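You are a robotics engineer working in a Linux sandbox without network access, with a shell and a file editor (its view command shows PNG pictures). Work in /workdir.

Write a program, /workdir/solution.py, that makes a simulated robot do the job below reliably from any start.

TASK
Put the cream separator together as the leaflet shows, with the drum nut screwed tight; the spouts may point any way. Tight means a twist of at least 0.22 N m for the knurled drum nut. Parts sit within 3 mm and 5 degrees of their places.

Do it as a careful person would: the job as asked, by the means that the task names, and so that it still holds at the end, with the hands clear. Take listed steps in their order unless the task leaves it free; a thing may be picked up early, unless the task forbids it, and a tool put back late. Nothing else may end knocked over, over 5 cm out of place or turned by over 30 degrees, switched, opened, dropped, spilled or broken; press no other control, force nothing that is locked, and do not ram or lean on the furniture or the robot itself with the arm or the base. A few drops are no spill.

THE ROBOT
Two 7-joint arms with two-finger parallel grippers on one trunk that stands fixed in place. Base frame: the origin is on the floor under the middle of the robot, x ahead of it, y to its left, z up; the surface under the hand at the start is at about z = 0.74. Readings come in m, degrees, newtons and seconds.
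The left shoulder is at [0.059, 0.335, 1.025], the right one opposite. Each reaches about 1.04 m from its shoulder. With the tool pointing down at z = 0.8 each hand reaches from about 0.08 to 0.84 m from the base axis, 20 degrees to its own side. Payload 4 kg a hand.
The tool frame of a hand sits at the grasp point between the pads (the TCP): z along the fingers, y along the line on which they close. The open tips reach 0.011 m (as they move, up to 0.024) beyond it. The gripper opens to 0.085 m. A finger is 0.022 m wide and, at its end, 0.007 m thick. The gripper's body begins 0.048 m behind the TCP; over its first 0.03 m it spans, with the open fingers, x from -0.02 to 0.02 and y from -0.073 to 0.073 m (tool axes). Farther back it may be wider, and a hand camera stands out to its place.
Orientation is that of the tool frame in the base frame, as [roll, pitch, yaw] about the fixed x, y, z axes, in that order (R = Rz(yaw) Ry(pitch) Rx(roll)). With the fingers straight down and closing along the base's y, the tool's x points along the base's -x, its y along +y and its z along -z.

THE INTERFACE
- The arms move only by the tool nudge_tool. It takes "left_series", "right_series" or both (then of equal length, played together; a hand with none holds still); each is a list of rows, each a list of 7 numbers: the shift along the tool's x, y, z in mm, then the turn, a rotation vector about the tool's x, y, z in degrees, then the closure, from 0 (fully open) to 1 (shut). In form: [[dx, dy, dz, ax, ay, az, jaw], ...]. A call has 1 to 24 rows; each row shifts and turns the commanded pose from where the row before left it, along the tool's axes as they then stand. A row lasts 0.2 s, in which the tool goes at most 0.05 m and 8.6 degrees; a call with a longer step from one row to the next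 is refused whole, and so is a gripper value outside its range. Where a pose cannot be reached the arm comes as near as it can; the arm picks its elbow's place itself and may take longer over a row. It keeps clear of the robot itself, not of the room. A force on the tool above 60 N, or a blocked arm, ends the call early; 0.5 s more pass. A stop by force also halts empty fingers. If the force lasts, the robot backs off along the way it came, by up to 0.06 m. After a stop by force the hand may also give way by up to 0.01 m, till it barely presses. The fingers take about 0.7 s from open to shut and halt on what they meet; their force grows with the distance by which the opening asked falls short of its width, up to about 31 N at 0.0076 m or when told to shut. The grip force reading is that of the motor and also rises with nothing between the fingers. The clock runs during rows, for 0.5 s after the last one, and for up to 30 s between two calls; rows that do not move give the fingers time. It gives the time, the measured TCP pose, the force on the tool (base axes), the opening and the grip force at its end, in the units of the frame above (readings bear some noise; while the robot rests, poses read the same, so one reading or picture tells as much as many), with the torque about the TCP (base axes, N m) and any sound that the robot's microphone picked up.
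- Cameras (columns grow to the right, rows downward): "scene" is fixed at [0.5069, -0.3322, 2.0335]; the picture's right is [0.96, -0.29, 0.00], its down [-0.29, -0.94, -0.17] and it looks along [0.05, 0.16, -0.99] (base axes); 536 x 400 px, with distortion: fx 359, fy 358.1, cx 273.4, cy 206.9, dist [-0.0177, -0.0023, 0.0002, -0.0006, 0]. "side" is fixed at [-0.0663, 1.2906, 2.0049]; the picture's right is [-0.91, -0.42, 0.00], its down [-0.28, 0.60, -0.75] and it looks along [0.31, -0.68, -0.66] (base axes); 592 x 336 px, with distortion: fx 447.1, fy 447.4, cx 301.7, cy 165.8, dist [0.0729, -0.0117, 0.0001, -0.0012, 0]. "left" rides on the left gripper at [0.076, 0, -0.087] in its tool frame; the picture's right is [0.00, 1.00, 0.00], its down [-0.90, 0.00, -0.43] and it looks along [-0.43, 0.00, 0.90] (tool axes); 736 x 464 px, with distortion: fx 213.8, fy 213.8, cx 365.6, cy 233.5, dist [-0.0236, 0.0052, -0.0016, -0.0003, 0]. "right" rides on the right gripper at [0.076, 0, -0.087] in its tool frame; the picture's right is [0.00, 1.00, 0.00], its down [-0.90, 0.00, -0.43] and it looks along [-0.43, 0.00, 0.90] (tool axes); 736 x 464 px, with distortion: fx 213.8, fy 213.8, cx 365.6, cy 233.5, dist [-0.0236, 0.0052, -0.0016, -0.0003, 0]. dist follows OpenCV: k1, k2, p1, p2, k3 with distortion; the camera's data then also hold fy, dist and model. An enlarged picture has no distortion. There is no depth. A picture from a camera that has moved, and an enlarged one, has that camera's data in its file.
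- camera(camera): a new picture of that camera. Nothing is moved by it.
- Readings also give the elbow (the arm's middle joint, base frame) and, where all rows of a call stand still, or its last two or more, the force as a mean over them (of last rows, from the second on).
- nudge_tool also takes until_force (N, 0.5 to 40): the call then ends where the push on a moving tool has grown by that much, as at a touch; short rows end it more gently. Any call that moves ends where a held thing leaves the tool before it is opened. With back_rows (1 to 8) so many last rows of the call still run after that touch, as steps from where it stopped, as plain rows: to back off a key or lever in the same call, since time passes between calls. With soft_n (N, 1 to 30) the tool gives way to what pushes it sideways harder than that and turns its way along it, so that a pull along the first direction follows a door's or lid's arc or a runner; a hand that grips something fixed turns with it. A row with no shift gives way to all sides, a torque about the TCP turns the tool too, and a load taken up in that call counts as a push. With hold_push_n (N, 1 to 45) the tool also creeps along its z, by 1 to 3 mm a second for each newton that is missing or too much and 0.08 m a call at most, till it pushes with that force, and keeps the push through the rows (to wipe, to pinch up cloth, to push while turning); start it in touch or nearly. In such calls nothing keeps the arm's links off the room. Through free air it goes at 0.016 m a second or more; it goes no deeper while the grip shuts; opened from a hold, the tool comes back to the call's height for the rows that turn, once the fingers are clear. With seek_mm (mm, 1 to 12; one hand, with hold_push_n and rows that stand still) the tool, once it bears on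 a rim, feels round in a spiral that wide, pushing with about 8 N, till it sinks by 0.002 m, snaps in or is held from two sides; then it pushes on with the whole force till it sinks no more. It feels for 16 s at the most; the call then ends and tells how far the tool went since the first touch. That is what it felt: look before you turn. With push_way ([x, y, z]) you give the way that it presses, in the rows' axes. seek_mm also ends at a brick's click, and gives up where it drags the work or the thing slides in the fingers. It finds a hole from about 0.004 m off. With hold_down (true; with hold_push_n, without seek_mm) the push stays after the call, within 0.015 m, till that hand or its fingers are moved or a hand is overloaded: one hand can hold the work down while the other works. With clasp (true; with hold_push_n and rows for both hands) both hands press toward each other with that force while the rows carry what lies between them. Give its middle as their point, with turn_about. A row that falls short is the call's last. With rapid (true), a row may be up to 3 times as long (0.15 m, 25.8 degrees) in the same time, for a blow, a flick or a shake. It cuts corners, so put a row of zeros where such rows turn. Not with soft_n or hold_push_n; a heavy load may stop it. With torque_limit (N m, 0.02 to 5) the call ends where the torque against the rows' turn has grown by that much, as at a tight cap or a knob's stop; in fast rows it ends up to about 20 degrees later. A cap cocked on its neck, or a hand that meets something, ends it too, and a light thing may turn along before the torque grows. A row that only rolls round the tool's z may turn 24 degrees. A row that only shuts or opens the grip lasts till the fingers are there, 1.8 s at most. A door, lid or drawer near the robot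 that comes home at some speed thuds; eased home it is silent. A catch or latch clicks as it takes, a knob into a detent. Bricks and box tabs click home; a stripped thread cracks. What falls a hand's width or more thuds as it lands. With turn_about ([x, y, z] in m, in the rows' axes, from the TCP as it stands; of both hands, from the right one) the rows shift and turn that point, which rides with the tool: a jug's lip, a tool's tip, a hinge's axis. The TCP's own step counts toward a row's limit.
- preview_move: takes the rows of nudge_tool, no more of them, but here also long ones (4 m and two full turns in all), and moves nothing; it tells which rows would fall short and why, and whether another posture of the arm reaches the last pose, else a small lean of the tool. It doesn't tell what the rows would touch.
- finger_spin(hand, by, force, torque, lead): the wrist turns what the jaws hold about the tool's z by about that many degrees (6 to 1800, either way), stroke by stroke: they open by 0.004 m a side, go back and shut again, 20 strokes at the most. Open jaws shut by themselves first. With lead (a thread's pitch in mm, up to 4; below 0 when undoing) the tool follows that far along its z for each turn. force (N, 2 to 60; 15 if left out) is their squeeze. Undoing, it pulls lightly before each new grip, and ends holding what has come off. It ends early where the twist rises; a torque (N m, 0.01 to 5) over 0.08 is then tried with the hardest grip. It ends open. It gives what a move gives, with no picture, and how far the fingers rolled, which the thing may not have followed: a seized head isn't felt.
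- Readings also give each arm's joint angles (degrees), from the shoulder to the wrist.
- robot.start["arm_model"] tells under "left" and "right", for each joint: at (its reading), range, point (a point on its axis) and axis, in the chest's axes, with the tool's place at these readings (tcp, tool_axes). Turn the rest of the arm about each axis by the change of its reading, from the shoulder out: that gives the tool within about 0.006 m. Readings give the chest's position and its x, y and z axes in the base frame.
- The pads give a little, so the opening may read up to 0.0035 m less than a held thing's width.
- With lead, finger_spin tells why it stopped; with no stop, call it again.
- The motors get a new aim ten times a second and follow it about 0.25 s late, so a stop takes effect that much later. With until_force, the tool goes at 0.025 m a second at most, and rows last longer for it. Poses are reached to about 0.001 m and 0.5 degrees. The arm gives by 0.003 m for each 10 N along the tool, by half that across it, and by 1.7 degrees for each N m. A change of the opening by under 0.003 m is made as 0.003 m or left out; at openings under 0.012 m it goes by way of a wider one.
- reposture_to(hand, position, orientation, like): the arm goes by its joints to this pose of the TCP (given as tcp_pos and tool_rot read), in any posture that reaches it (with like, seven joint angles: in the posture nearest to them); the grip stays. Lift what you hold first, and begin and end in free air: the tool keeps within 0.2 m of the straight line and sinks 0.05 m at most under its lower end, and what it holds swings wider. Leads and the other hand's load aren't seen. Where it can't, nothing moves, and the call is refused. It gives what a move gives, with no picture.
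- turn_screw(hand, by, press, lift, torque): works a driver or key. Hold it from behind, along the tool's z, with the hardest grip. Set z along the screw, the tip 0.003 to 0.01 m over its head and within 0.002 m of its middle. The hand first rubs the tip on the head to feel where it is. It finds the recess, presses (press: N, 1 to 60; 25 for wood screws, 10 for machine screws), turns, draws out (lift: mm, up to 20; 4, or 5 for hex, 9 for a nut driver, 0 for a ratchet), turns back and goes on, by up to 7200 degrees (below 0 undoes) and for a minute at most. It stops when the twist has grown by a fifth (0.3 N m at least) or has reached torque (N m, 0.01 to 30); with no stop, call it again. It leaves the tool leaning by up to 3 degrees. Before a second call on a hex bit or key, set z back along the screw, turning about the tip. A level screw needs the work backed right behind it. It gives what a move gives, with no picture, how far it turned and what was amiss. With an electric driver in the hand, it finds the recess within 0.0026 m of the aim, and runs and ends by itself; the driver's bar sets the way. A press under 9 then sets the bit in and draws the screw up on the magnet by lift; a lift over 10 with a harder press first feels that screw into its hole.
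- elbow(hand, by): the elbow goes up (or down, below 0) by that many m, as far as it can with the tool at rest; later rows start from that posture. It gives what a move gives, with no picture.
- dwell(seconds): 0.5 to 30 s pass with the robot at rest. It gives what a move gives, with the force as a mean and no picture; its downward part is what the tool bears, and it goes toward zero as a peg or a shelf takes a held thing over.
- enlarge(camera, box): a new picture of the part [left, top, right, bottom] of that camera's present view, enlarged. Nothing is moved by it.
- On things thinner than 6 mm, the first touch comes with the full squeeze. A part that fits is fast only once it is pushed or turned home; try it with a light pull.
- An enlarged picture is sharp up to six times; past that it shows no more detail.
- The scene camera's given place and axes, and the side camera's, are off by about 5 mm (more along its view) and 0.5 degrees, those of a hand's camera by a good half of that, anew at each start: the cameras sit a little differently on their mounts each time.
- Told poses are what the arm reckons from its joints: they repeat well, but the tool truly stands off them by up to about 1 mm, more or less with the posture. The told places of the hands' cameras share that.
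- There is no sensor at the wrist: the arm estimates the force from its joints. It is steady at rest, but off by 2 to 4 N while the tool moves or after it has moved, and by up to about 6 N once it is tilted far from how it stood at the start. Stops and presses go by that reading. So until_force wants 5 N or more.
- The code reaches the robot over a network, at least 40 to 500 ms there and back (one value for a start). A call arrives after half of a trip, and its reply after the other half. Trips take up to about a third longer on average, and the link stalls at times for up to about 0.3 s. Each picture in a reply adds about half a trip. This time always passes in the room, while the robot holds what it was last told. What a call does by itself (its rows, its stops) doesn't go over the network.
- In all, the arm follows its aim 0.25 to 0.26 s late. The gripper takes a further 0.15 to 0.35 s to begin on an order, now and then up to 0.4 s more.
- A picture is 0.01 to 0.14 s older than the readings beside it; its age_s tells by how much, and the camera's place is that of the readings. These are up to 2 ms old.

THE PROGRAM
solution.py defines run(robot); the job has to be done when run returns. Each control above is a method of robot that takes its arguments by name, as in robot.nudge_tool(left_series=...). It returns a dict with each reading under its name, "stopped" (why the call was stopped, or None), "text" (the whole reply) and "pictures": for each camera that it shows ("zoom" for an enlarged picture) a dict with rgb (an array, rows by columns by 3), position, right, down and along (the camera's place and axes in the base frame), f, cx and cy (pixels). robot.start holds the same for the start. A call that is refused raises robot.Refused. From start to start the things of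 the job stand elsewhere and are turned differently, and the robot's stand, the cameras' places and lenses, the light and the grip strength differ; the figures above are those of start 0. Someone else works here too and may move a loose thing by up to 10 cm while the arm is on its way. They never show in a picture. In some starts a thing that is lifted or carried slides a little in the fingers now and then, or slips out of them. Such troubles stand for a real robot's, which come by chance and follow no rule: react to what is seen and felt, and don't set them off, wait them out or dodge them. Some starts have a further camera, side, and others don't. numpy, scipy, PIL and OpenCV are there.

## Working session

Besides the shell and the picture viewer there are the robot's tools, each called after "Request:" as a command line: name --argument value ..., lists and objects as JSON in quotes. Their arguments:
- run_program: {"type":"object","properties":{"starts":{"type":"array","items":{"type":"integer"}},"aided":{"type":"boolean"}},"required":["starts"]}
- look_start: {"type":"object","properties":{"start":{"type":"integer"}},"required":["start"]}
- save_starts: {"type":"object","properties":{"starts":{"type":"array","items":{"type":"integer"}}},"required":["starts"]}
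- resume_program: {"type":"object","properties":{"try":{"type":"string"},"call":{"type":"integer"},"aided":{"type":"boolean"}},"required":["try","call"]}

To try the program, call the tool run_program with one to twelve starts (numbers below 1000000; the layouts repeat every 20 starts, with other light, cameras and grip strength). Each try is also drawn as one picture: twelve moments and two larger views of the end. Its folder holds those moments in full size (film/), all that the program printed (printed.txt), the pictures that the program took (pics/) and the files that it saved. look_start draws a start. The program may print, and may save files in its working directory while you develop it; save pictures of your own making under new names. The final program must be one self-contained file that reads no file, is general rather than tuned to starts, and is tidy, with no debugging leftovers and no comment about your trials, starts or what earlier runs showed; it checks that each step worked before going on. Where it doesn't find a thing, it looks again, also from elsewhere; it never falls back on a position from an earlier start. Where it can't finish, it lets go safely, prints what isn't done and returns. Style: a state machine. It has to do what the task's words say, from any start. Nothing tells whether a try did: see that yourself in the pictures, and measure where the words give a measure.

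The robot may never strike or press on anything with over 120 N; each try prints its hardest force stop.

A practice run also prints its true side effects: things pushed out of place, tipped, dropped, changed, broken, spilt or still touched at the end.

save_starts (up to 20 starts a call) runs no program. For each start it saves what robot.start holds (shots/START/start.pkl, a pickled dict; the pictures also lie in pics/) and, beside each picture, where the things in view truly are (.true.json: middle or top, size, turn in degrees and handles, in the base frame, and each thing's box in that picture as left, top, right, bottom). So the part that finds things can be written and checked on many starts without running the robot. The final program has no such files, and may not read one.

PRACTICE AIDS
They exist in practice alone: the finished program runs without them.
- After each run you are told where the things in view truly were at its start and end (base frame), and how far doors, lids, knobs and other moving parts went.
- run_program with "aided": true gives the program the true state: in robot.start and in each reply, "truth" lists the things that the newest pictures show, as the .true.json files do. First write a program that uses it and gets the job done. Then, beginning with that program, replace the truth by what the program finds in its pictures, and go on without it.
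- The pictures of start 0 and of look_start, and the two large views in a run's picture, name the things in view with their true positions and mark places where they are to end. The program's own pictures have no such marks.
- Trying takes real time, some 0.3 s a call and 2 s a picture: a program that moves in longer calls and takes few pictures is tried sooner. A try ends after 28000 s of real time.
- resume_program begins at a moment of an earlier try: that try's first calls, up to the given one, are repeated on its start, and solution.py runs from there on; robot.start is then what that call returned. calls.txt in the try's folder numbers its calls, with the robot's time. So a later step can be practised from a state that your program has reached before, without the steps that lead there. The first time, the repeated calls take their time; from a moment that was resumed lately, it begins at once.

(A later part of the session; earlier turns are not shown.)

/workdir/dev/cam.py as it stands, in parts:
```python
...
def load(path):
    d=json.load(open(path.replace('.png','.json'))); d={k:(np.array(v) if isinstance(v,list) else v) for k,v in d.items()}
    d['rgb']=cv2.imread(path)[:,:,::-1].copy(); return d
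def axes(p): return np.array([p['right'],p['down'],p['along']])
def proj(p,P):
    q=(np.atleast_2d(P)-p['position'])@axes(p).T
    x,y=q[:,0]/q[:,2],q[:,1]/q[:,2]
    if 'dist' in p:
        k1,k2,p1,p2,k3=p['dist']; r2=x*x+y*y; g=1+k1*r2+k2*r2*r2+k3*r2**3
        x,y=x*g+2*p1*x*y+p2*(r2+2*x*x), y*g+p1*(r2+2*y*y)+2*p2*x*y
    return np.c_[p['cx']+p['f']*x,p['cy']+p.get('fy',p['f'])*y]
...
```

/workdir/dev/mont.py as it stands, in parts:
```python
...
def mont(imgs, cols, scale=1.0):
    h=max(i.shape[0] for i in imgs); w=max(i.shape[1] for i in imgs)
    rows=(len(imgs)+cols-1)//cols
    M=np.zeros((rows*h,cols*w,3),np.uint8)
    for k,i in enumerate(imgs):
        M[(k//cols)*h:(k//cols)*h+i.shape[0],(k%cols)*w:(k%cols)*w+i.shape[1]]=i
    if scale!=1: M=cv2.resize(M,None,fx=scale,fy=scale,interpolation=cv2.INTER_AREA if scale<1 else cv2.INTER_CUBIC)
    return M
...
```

View /workdir/dev/m1.png

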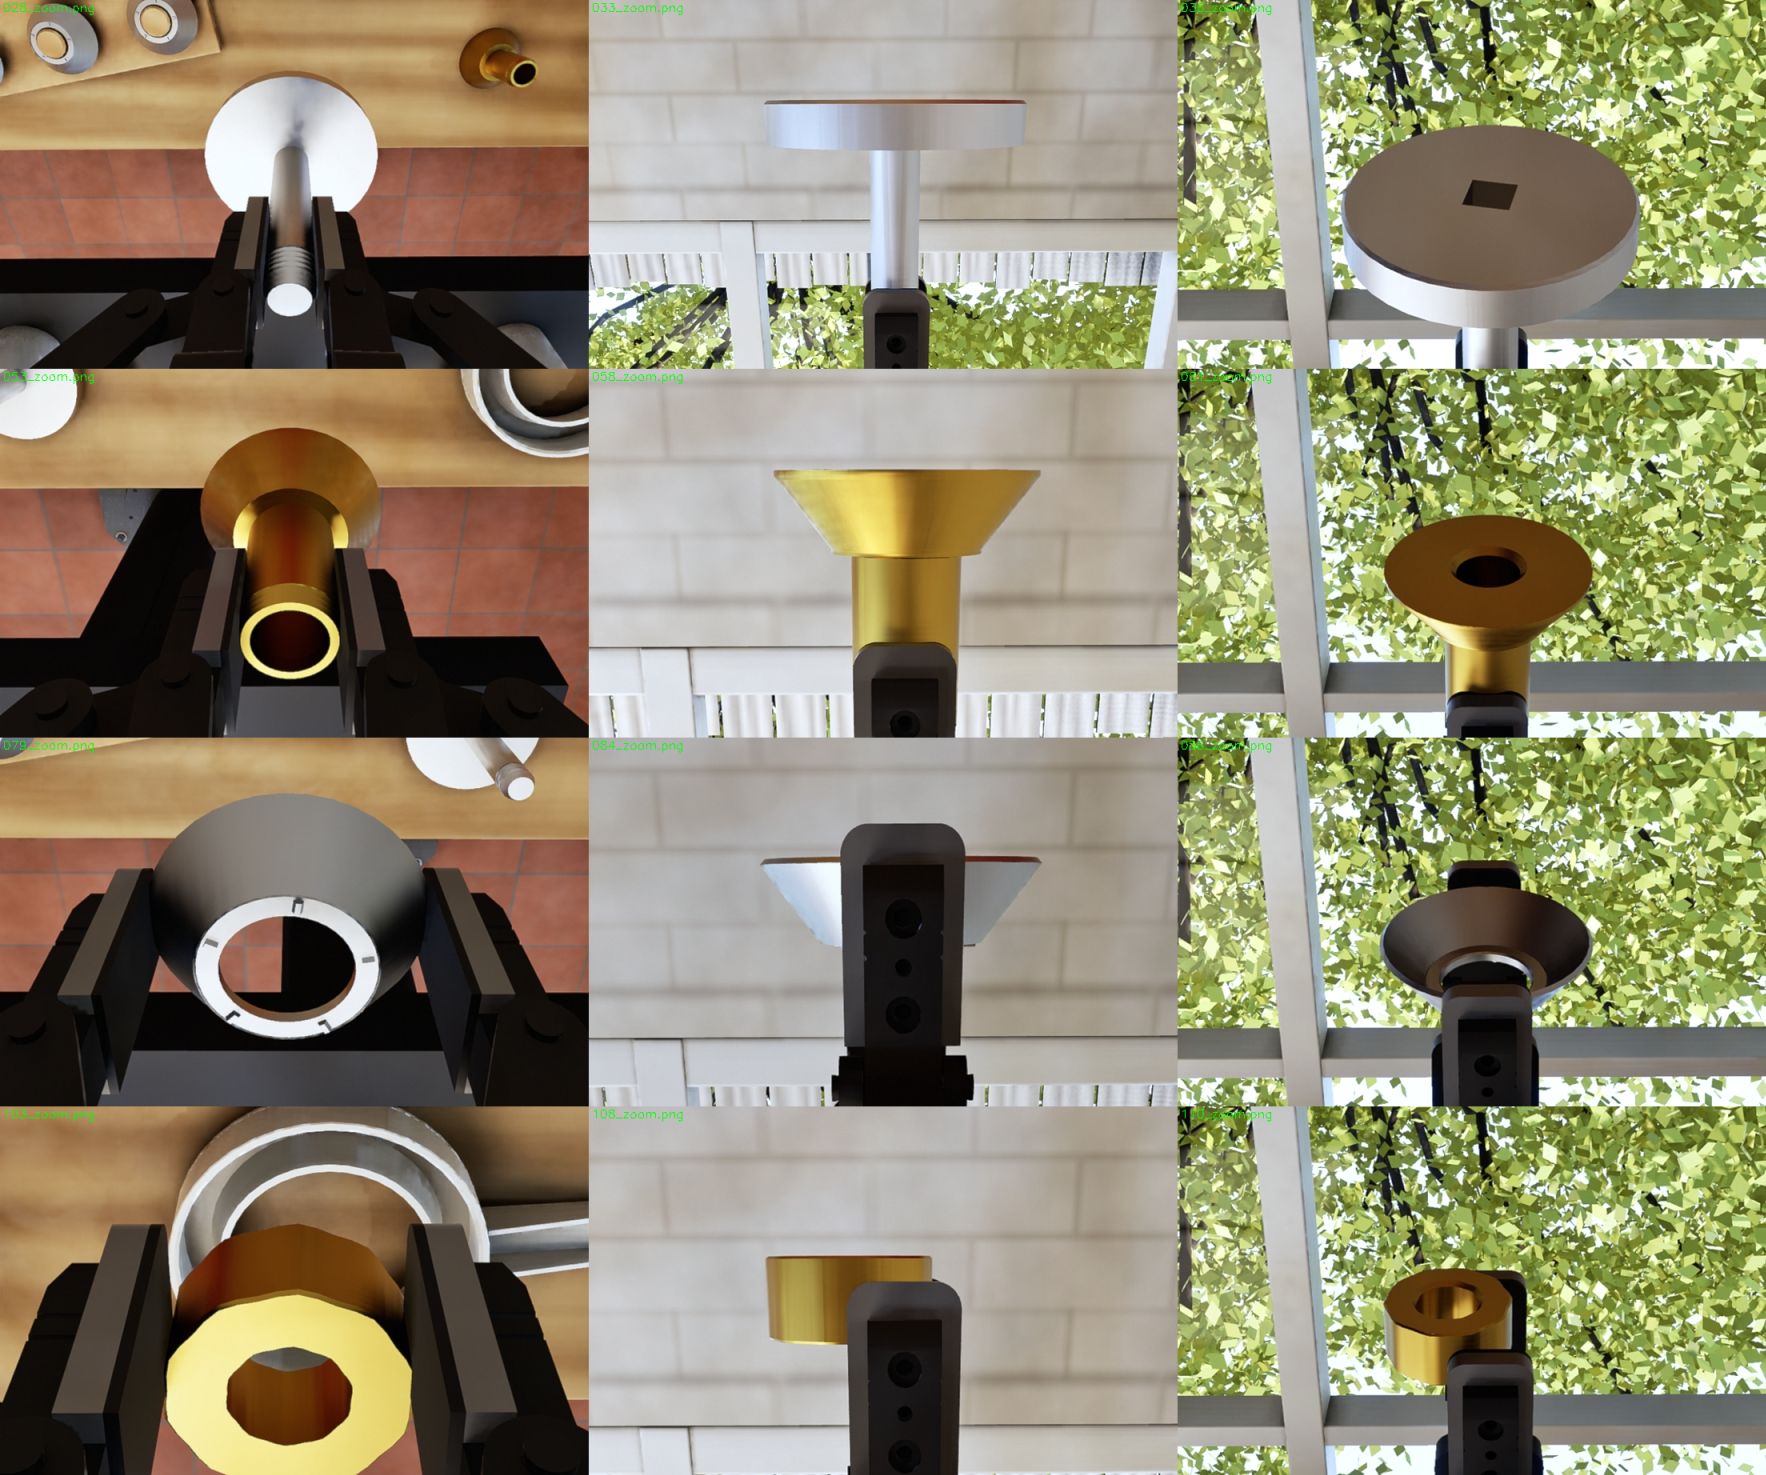

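View /workdir/dev/m2.png

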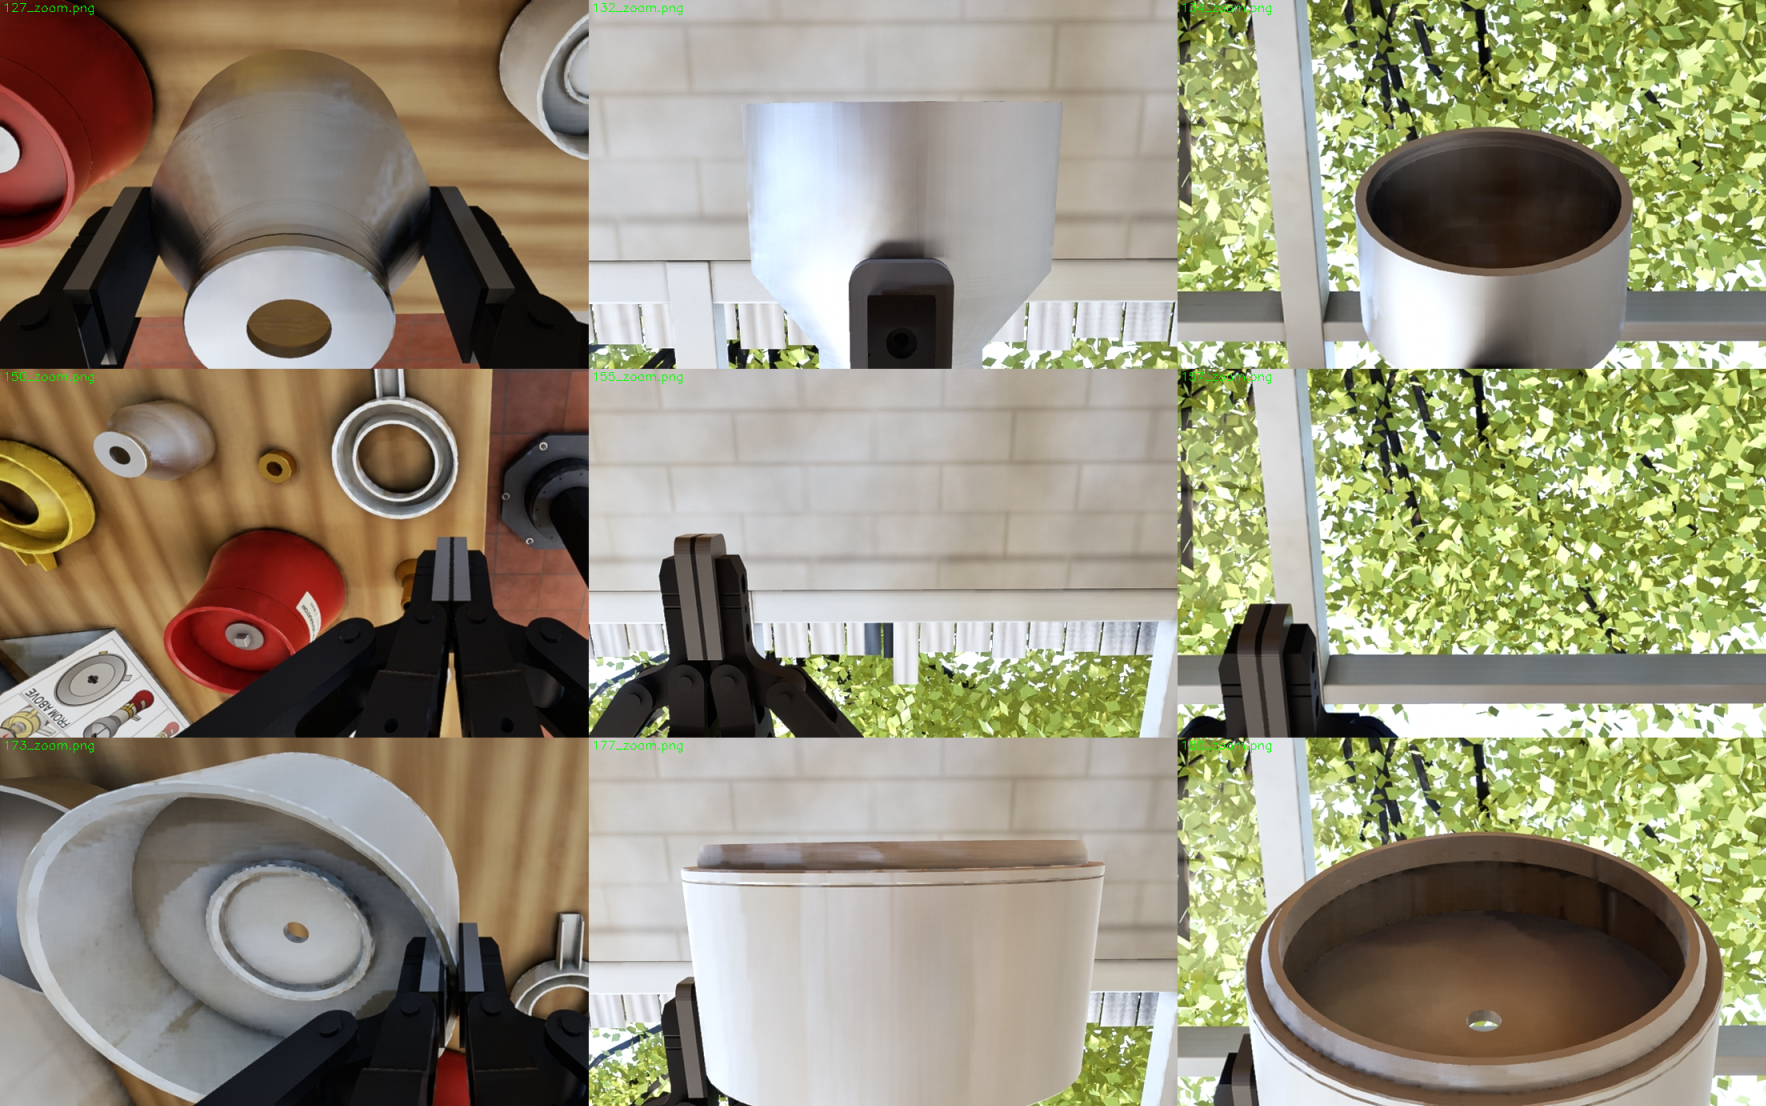

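```bash
cd /workdir; cat > dev/side.py <<'E'
import sys,pickle; sys.path.insert(0,'dev')
from cam import *; from mont import mont
L=pickle.load(open('runs/005_start10/log.pkl','rb'))
def rect(p,c,half,z0,z1,res):
    xs=np.arange(-half,half,res); zs=np.arange(z1,z0,-res)
    Z,X=np.meshgrid(zs,xs,indexing='ij')
    P=np.c_[c[0]+X.ravel(),np.full(X.size,c[1]),c[2]+Z.ravel()]
    uv=proj(p,P).reshape(*X.shape,2).astype(np.float32)
    im=cv2.remap(p['rgb'],uv[...,0],uv[...,1],cv2.INTER_CUBIC)[:,:,::-1].copy()
    for x in np.arange(-100,101,5):
        u=int(round((x/1000+half)/res)); 
        if 0<=u<im.shape[1]:
            for z in np.arange(-10,110,5):
                v=int(round((z1-z/1000)/res)); cv2.circle(im,(u,v),1,(0,0,255) if x%10==0 and z%10==0 else (255,0,0),-1)
            if x%10==0: cv2.putText(im,str(x),(u-8,im.shape[0]-4),0,0.4,(0,0,0),1)
    for z in np.arange(0,110,10): cv2.putText(im,str(z),(0,int((z1-z/1000)/res)+4),0,0.4,(0,0,0),1)
    return im
ims=[]
for i,half,z1 in [(1,.05,.07),(4,.035,.05),(7,.035,.03),(10,.035,.03),(13,.045,.06),(19,.07,.07)]:
    ims.append(rect(L[i]['pic'],[0.53,-0.15,0.924],half,-0.012,z1,half/320))
cv2.imwrite('dev/m1.png',mont(ims,3))
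E
python3 dev/side.py
```

```text
(no output)
```

View /workdir/dev/m1.png

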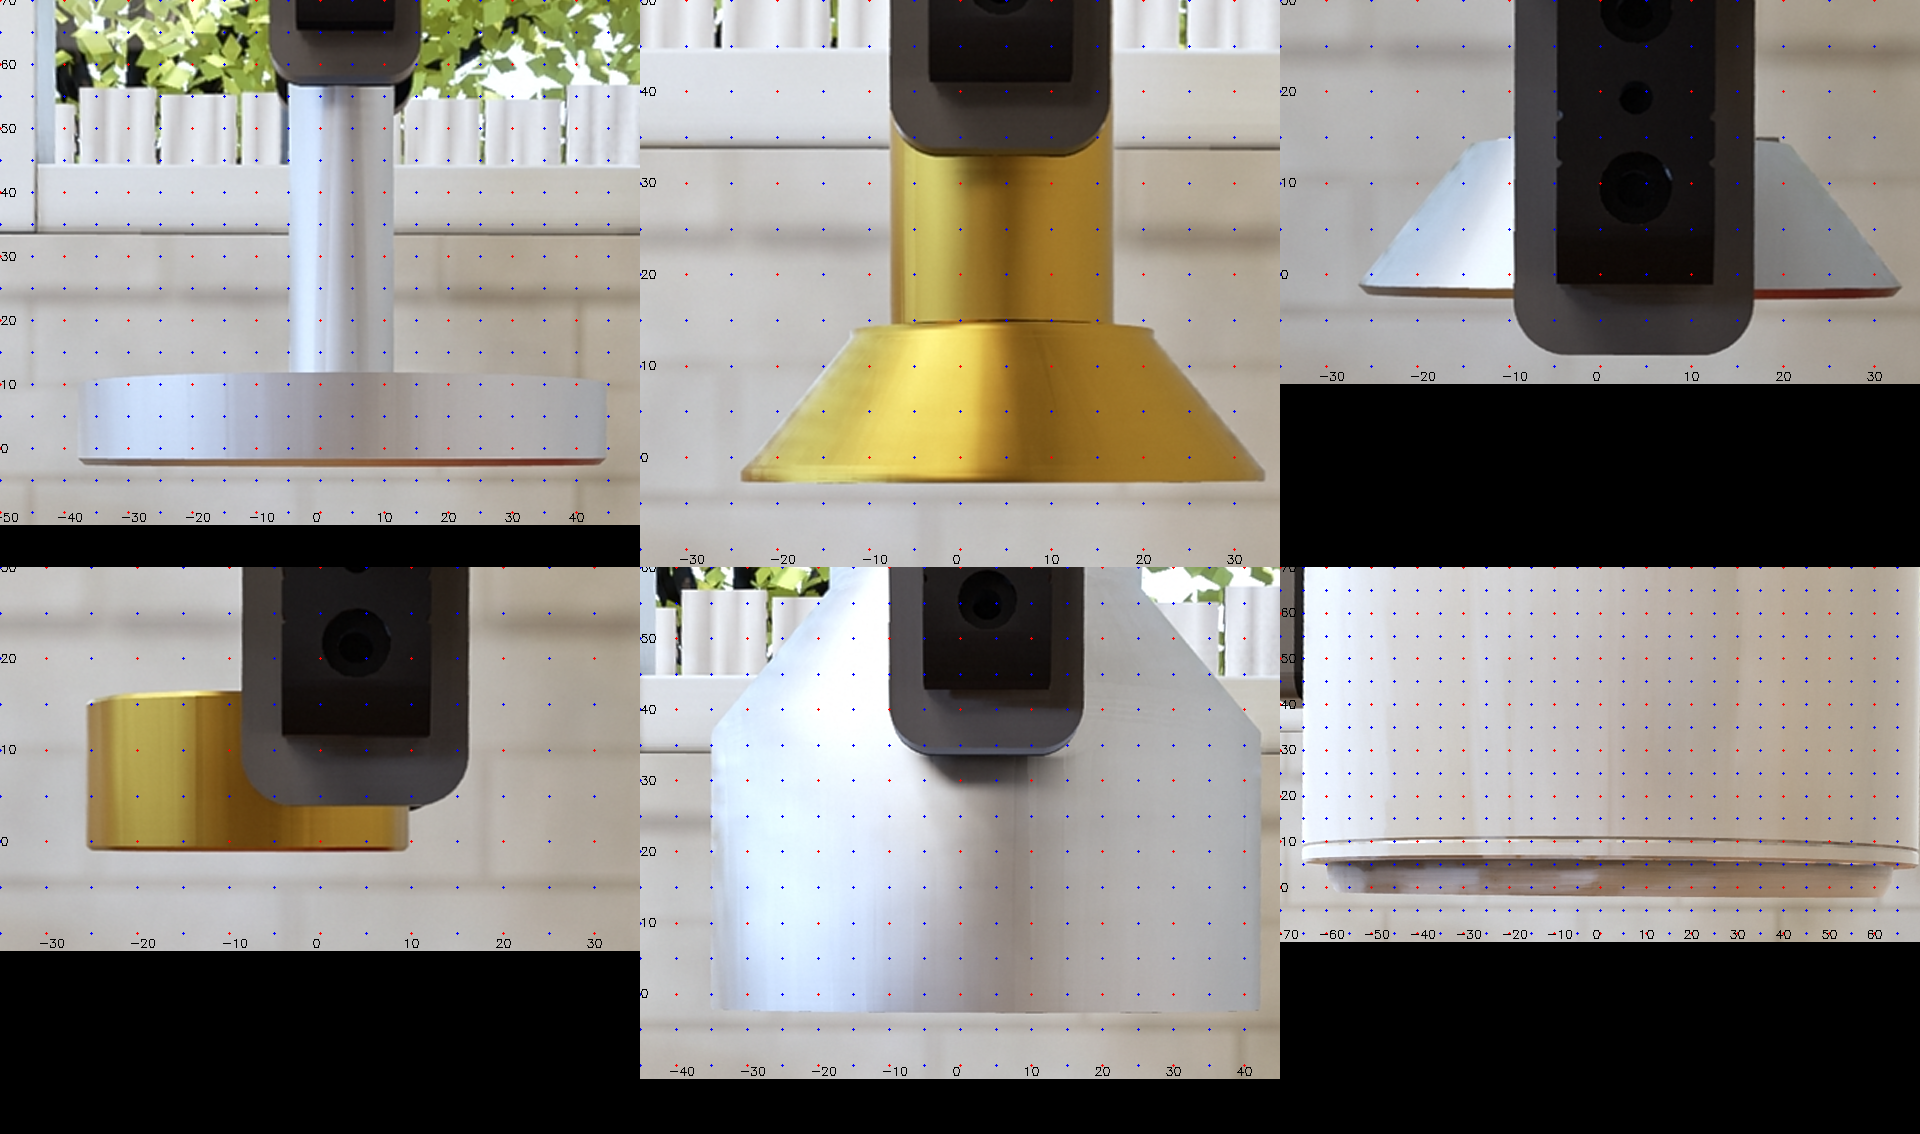

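```bash
cd /workdir; cat > dev/meas.py <<'E'
import sys,pickle; sys.path.insert(0,'dev')
from cam import *; from mont import mont
from scipy.spatial.transform import Rotation as Rot
from scipy.optimize import least_squares
np.set_printoptions(precision=4,suppress=True,linewidth=200)
def corrected(p,c):
    A=axes(p); q=dict(p); q['position']=p['position']+A.T@c[:3]
    A2=Rot.from_rotvec(c[3:]).as_matrix().T@A
    q['right'],q['down'],q['along']=A2; return q
def circ(xy,r,z,n=90,th=None):
    if th is None: th=np.arange(n)*2*np.pi/n
    return np.c_[xy[0]+r*np.cos(th),xy[1]+r*np.sin(th),np.full(len(th),z)]
def edge(p,P,P2,w):
    if 'g' not in p: p['g']=cv2.GaussianBlur(p['rgb'].astype(np.float32),(0,0),0.8)
    u=proj(p,P); t=proj(p,P2)-u; t/=np.linalg.norm(t,axis=1)[:,None]; n=np.c_[t[:,1],-t[:,0]]
    s=np.arange(-w,w+.01,.5); uv=(u[:,None]+n[:,None]*s[None,:,None]).astype(np.float32)
    v=cv2.remap(p['g'],uv[...,0],uv[...,1],cv2.INTER_CUBIC)
    g=np.linalg.norm(v[:,2:]-v[:,:-2],axis=2); k=np.clip(g.argmax(1),1,g.shape[1]-2); i=np.arange(len(k))
    a,b,c=g[i,k-1],g[i,k],g[i,k+1]; d=np.clip(0.5*(a-c)/np.minimum(a-2*b+c,-1e-6),-1,1)
    off=s[k+1]+d*.5; ok=(b>5)&(b>=a)&(b>=c)&(u[:,0]>w)&(u[:,0]<p['g'].shape[1]-w)&(u[:,1]>w)&(u[:,1]<p['g'].shape[0]-w)
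    return u+n*off[:,None],n,ok
def draw(p,xy,circs,sc=1):
    im=cv2.resize(p['rgb'][:,:,::-1],None,fx=sc,fy=sc,interpolation=cv2.INTER_CUBIC)
    for r,z in circs:
        for u in proj(p,circ(xy,r,z,60)): cv2.circle(im,(int(((u[0]+.5)*sc-.5)*16),int(((u[1]+.5)*sc-.5)*16)),12,(0,255,0),-1,cv2.LINE_AA,4)
    return im
def rzmap(views,xy,rs,zs):
    out=[]
    th=np.arange(72)*2*np.pi/72
    for p in views:
        g=cv2.GaussianBlur(p['rgb'].astype(np.float32),(0,0),1.0); gx=cv2.Sobel(g,cv2.CV_32F,1,0)/8; gy=cv2.Sobel(g,cv2.CV_32F,0,1)/8
        M=np.zeros((len(zs),len(rs)))
        for i,z in enumerate(zs):
            P=np.concatenate([circ(xy,r,z,th=th) for r in rs]); P2=np.concatenate([circ(xy,r,z,th=th+.01) for r in rs])
            u=proj(p,P); t=proj(p,P2)-u; t/=np.linalg.norm(t,axis=1)[:,None]
            u=u.reshape(len(rs),-1,2).astype(np.float32); t=t.reshape(len(rs),-1,2)
            a=cv2.remap(gx,u[...,0],u[...,1],1); b=cv2.remap(gy,u[...,0],u[...,1],1)
            nn=np.linalg.norm(a*t[...,1:]-b*t[...,:1],axis=2); tt=np.linalg.norm(a*t[...,:1]+b*t[...,1:],axis=2)
            e=np.maximum(nn-2*tt,0); M[i]=(e/(e+5)).mean(1)
        out.append(M)
    return np.array(out)
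E
cat > dev/cal1.py <<'E'
from meas import *
L=pickle.load(open('runs/003_start10/log.pkl','rb')); L4=pickle.load(open('runs/004_start10/log.pkl','rb'))
obj={'motor':([.629,-.207],[(.064,.852)]),'dbase':([.445,-.035],[(.04,.752),(.0063,.833)]),'dist':([.451,-.217],[(.010,.797)]),'hood':([.696,-.409],[(.0205,.808),(.0085,.808)]),'white':([.462,-.3895],[(.064,.772)]),'chamber':([.663,-.639],[(.064,.808)])}
cv2.imwrite('dev/m1.png',mont([draw(l['pic'],*obj[l['tag']]) for l in L],3,0.8))
E
python3 dev/cal1.py
```

```text
(no output)
```

View /workdir/dev/m1.png

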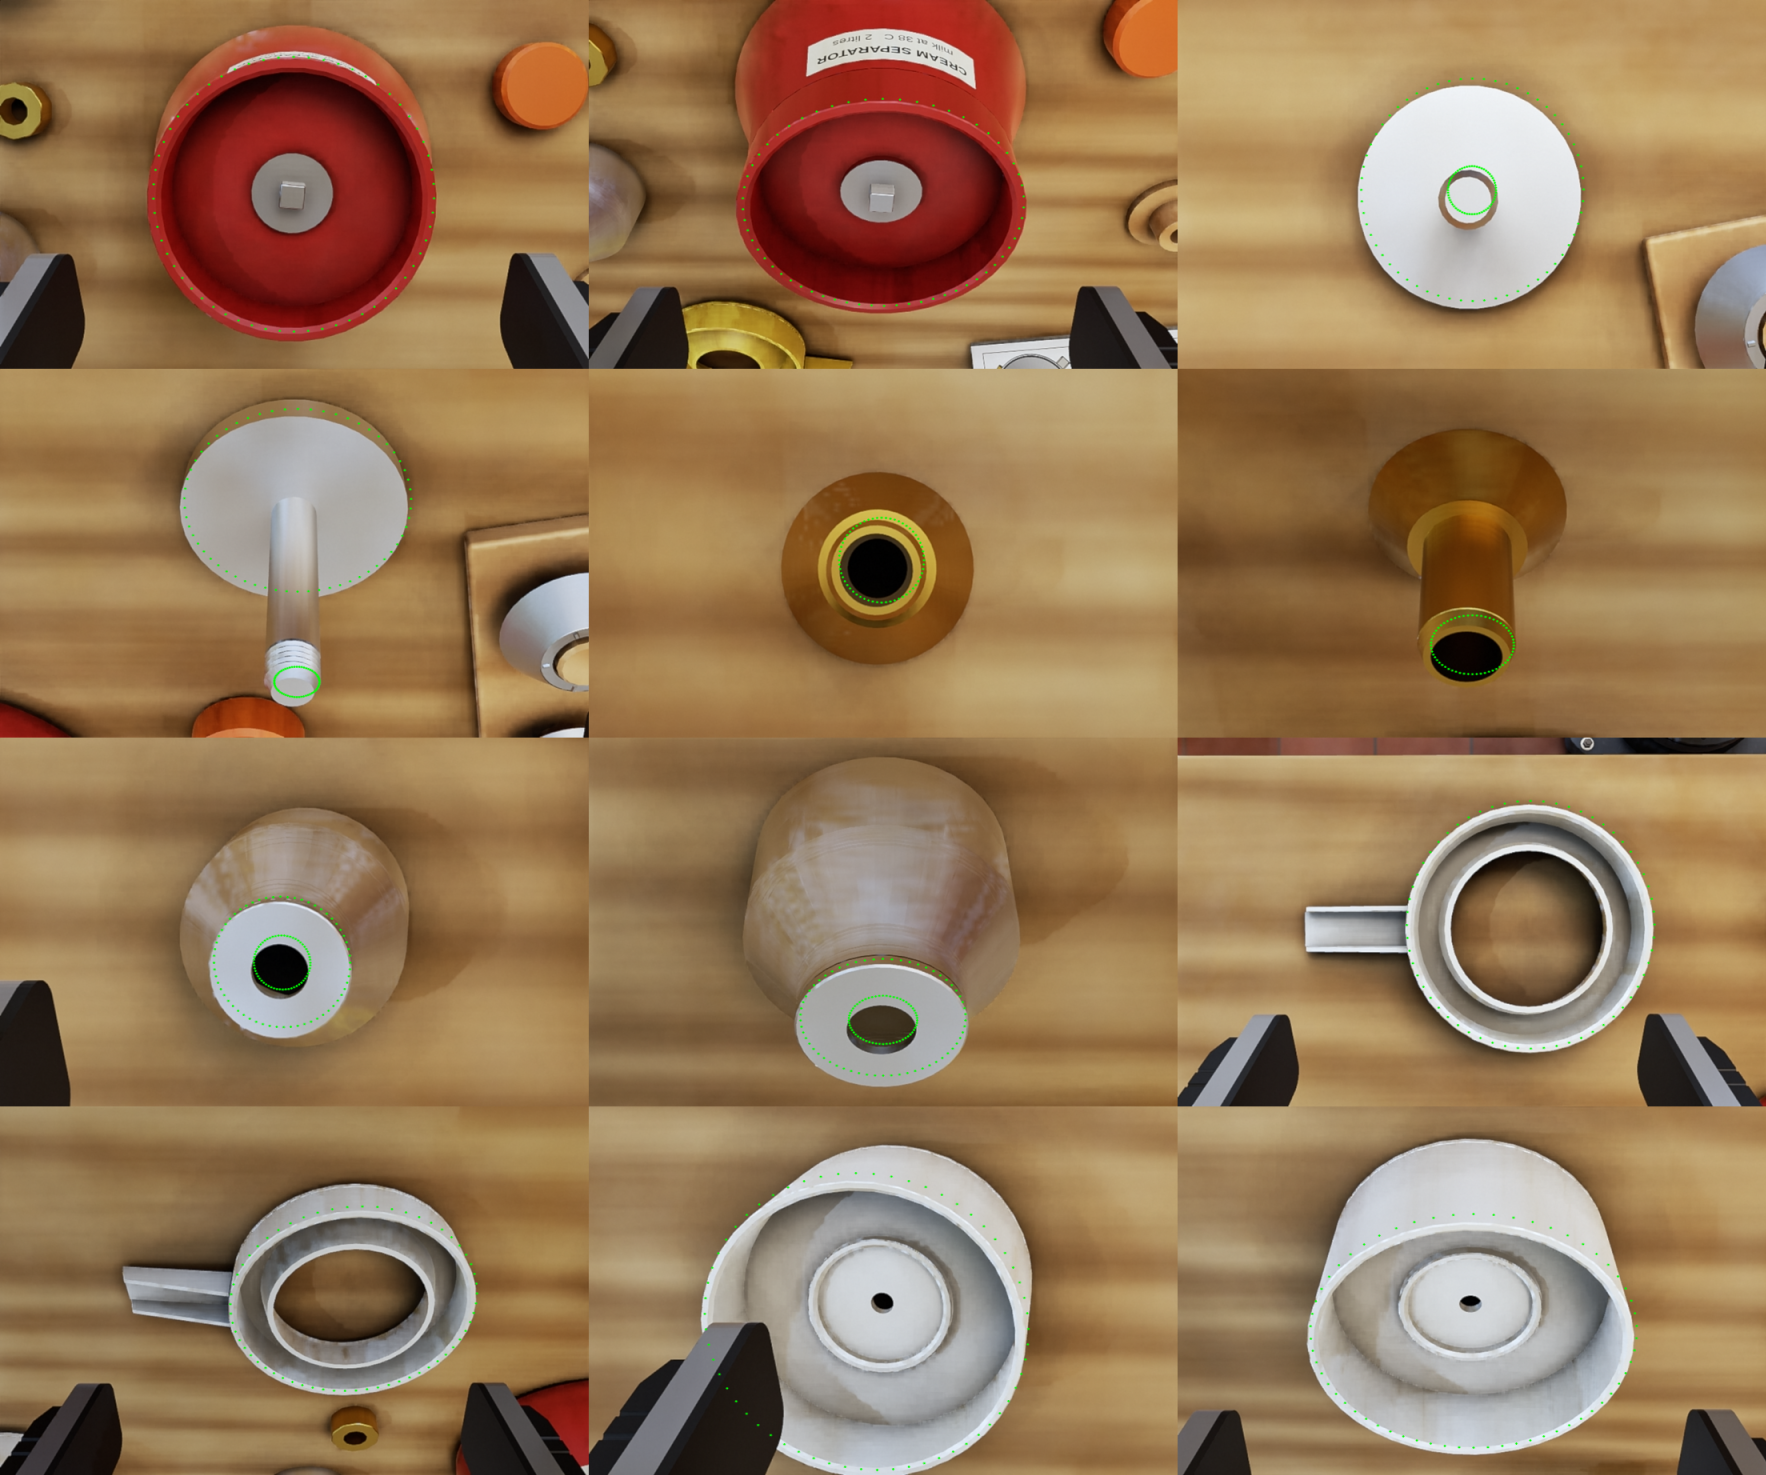

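```bash
cd /workdir; cat > dev/cal2.py <<'E'
from meas import *
L=pickle.load(open('runs/003_start10/log.pkl','rb')); L4=pickle.load(open('runs/004_start10/log.pkl','rb')); L5=pickle.load(open('runs/005_start10/log.pkl','rb'))
# name: xy, circles [r,z,fixed r?]
obj={'motor':([.629,-.207],[[.064,.852]]),'dbase':([.445,-.035],[[.04,.752],[.0058,.833]]),'hood':([.696,-.409],[[.0212,.808],[.0085,.808]]),'white':([.462,-.3895],[[.064,.772]]),'chamber':([.663,-.639],[[.064,.808]])}
views=[l for l in L if l['tag'] in obj]
names=list(obj)
x=np.r_[0,-.003,0,0,0,0,np.concatenate([obj[n][0] for n in names]),[.0058,.0212,.0085]]
def unpack(x):
    o={n:(x[6+2*i:8+2*i],[list(c) for c in obj[n][1]]) for i,n in enumerate(names)}
    o['dbase'][1][1][0]=x[-3]; o['hood'][1][0][0]=x[-2]; o['hood'][1][1][0]=x[-1]
    return x[:6],o
th=np.arange(120)*2*np.pi/120
for w in (9,6,4,3,2,2):
    c,o=unpack(x); M=[]
    for l in views:
        edge(l['pic'],np.zeros((2,3)),np.ones((2,3)),1)
        p=corrected(l['pic'],c); xy,cs=o[l['tag']]
        for k,(r,z) in enumerate(cs): M.append((l,k,*edge(p,circ(xy,r,z,th=th),circ(xy,r,z,th=th+.01),w)))
    def res(x):
        c,o=unpack(x); R=[]
        for l,k,u,n,ok in M:
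            xy,cs=o[l['tag']]; R.append((((proj(corrected(l['pic'],c),circ(xy,*cs[k],th=th))-u)*n).sum(1))[ok])
        return np.concatenate(R)
    s=least_squares(res,x,loss='cauchy',f_scale=w/4,x_scale=1e-3); x=s.x; print(w,x[:3]*1000,np.degrees(x[3:6]),x[6:],np.median(np.abs(s.fun)))
c,o=unpack(x); np.save('dev/c10r.npy',c)
cv2.imwrite('dev/m1.png',mont([draw(corrected(l['pic'],c),*o[l['tag']]) for l in views],4,0.68))
E
python3 dev/cal2.py
```

```text
9 [ 0.2295 -2.1174  0.8709] [0.1264 0.106  0.078 ] [ 0.6289 -0.2055  0.4449 -0.0355  0.6954 -0.4087  0.4614 -0.3896  0.6631 -0.6394  0.006   0.0213  0.0086] 0.46021514751071413
6 [14.8573 -2.1563  0.6971] [0.1057 0.1096 0.0369] [ 0.6292 -0.1903  0.445  -0.0208  0.6956 -0.3941  0.4614 -0.3749  0.6633 -0.6248  0.006   0.0213  0.0086] 0.40727139673664314
4 [24.5151 -2.2245  0.6657] [0.081  0.1057 0.003 ] [ 0.6294 -0.1807  0.4451 -0.0112  0.6957 -0.3844  0.4615 -0.3653  0.6634 -0.6151  0.006   0.0213  0.0086] 0.3722470089052496
3 [34.2649 -2.0927  0.7266] [ 0.0824  0.1134 -0.0388] [ 0.6294 -0.1709  0.4452 -0.0014  0.696  -0.3746  0.4616 -0.3555  0.6636 -0.6053  0.006   0.0212  0.0086] 0.3173380173853226
2 [42.0079 -1.9451  0.7929] [ 0.0911  0.1141 -0.059 ] [ 0.6296 -0.1633  0.4453  0.0064  0.6962 -0.3669  0.4618 -0.3478  0.6637 -0.5976  0.006   0.0211  0.0086] 0.24670197769087535
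2 [43.4425 -1.9302  0.7955] [ 0.0911  0.1168 -0.0628] [ 0.6296 -0.1618  0.4453  0.0078  0.6962 -0.3654  0.4618 -0.3463  0.6638 -0.5961  0.006   0.0211  0.0086] 0.23924009729226947
```

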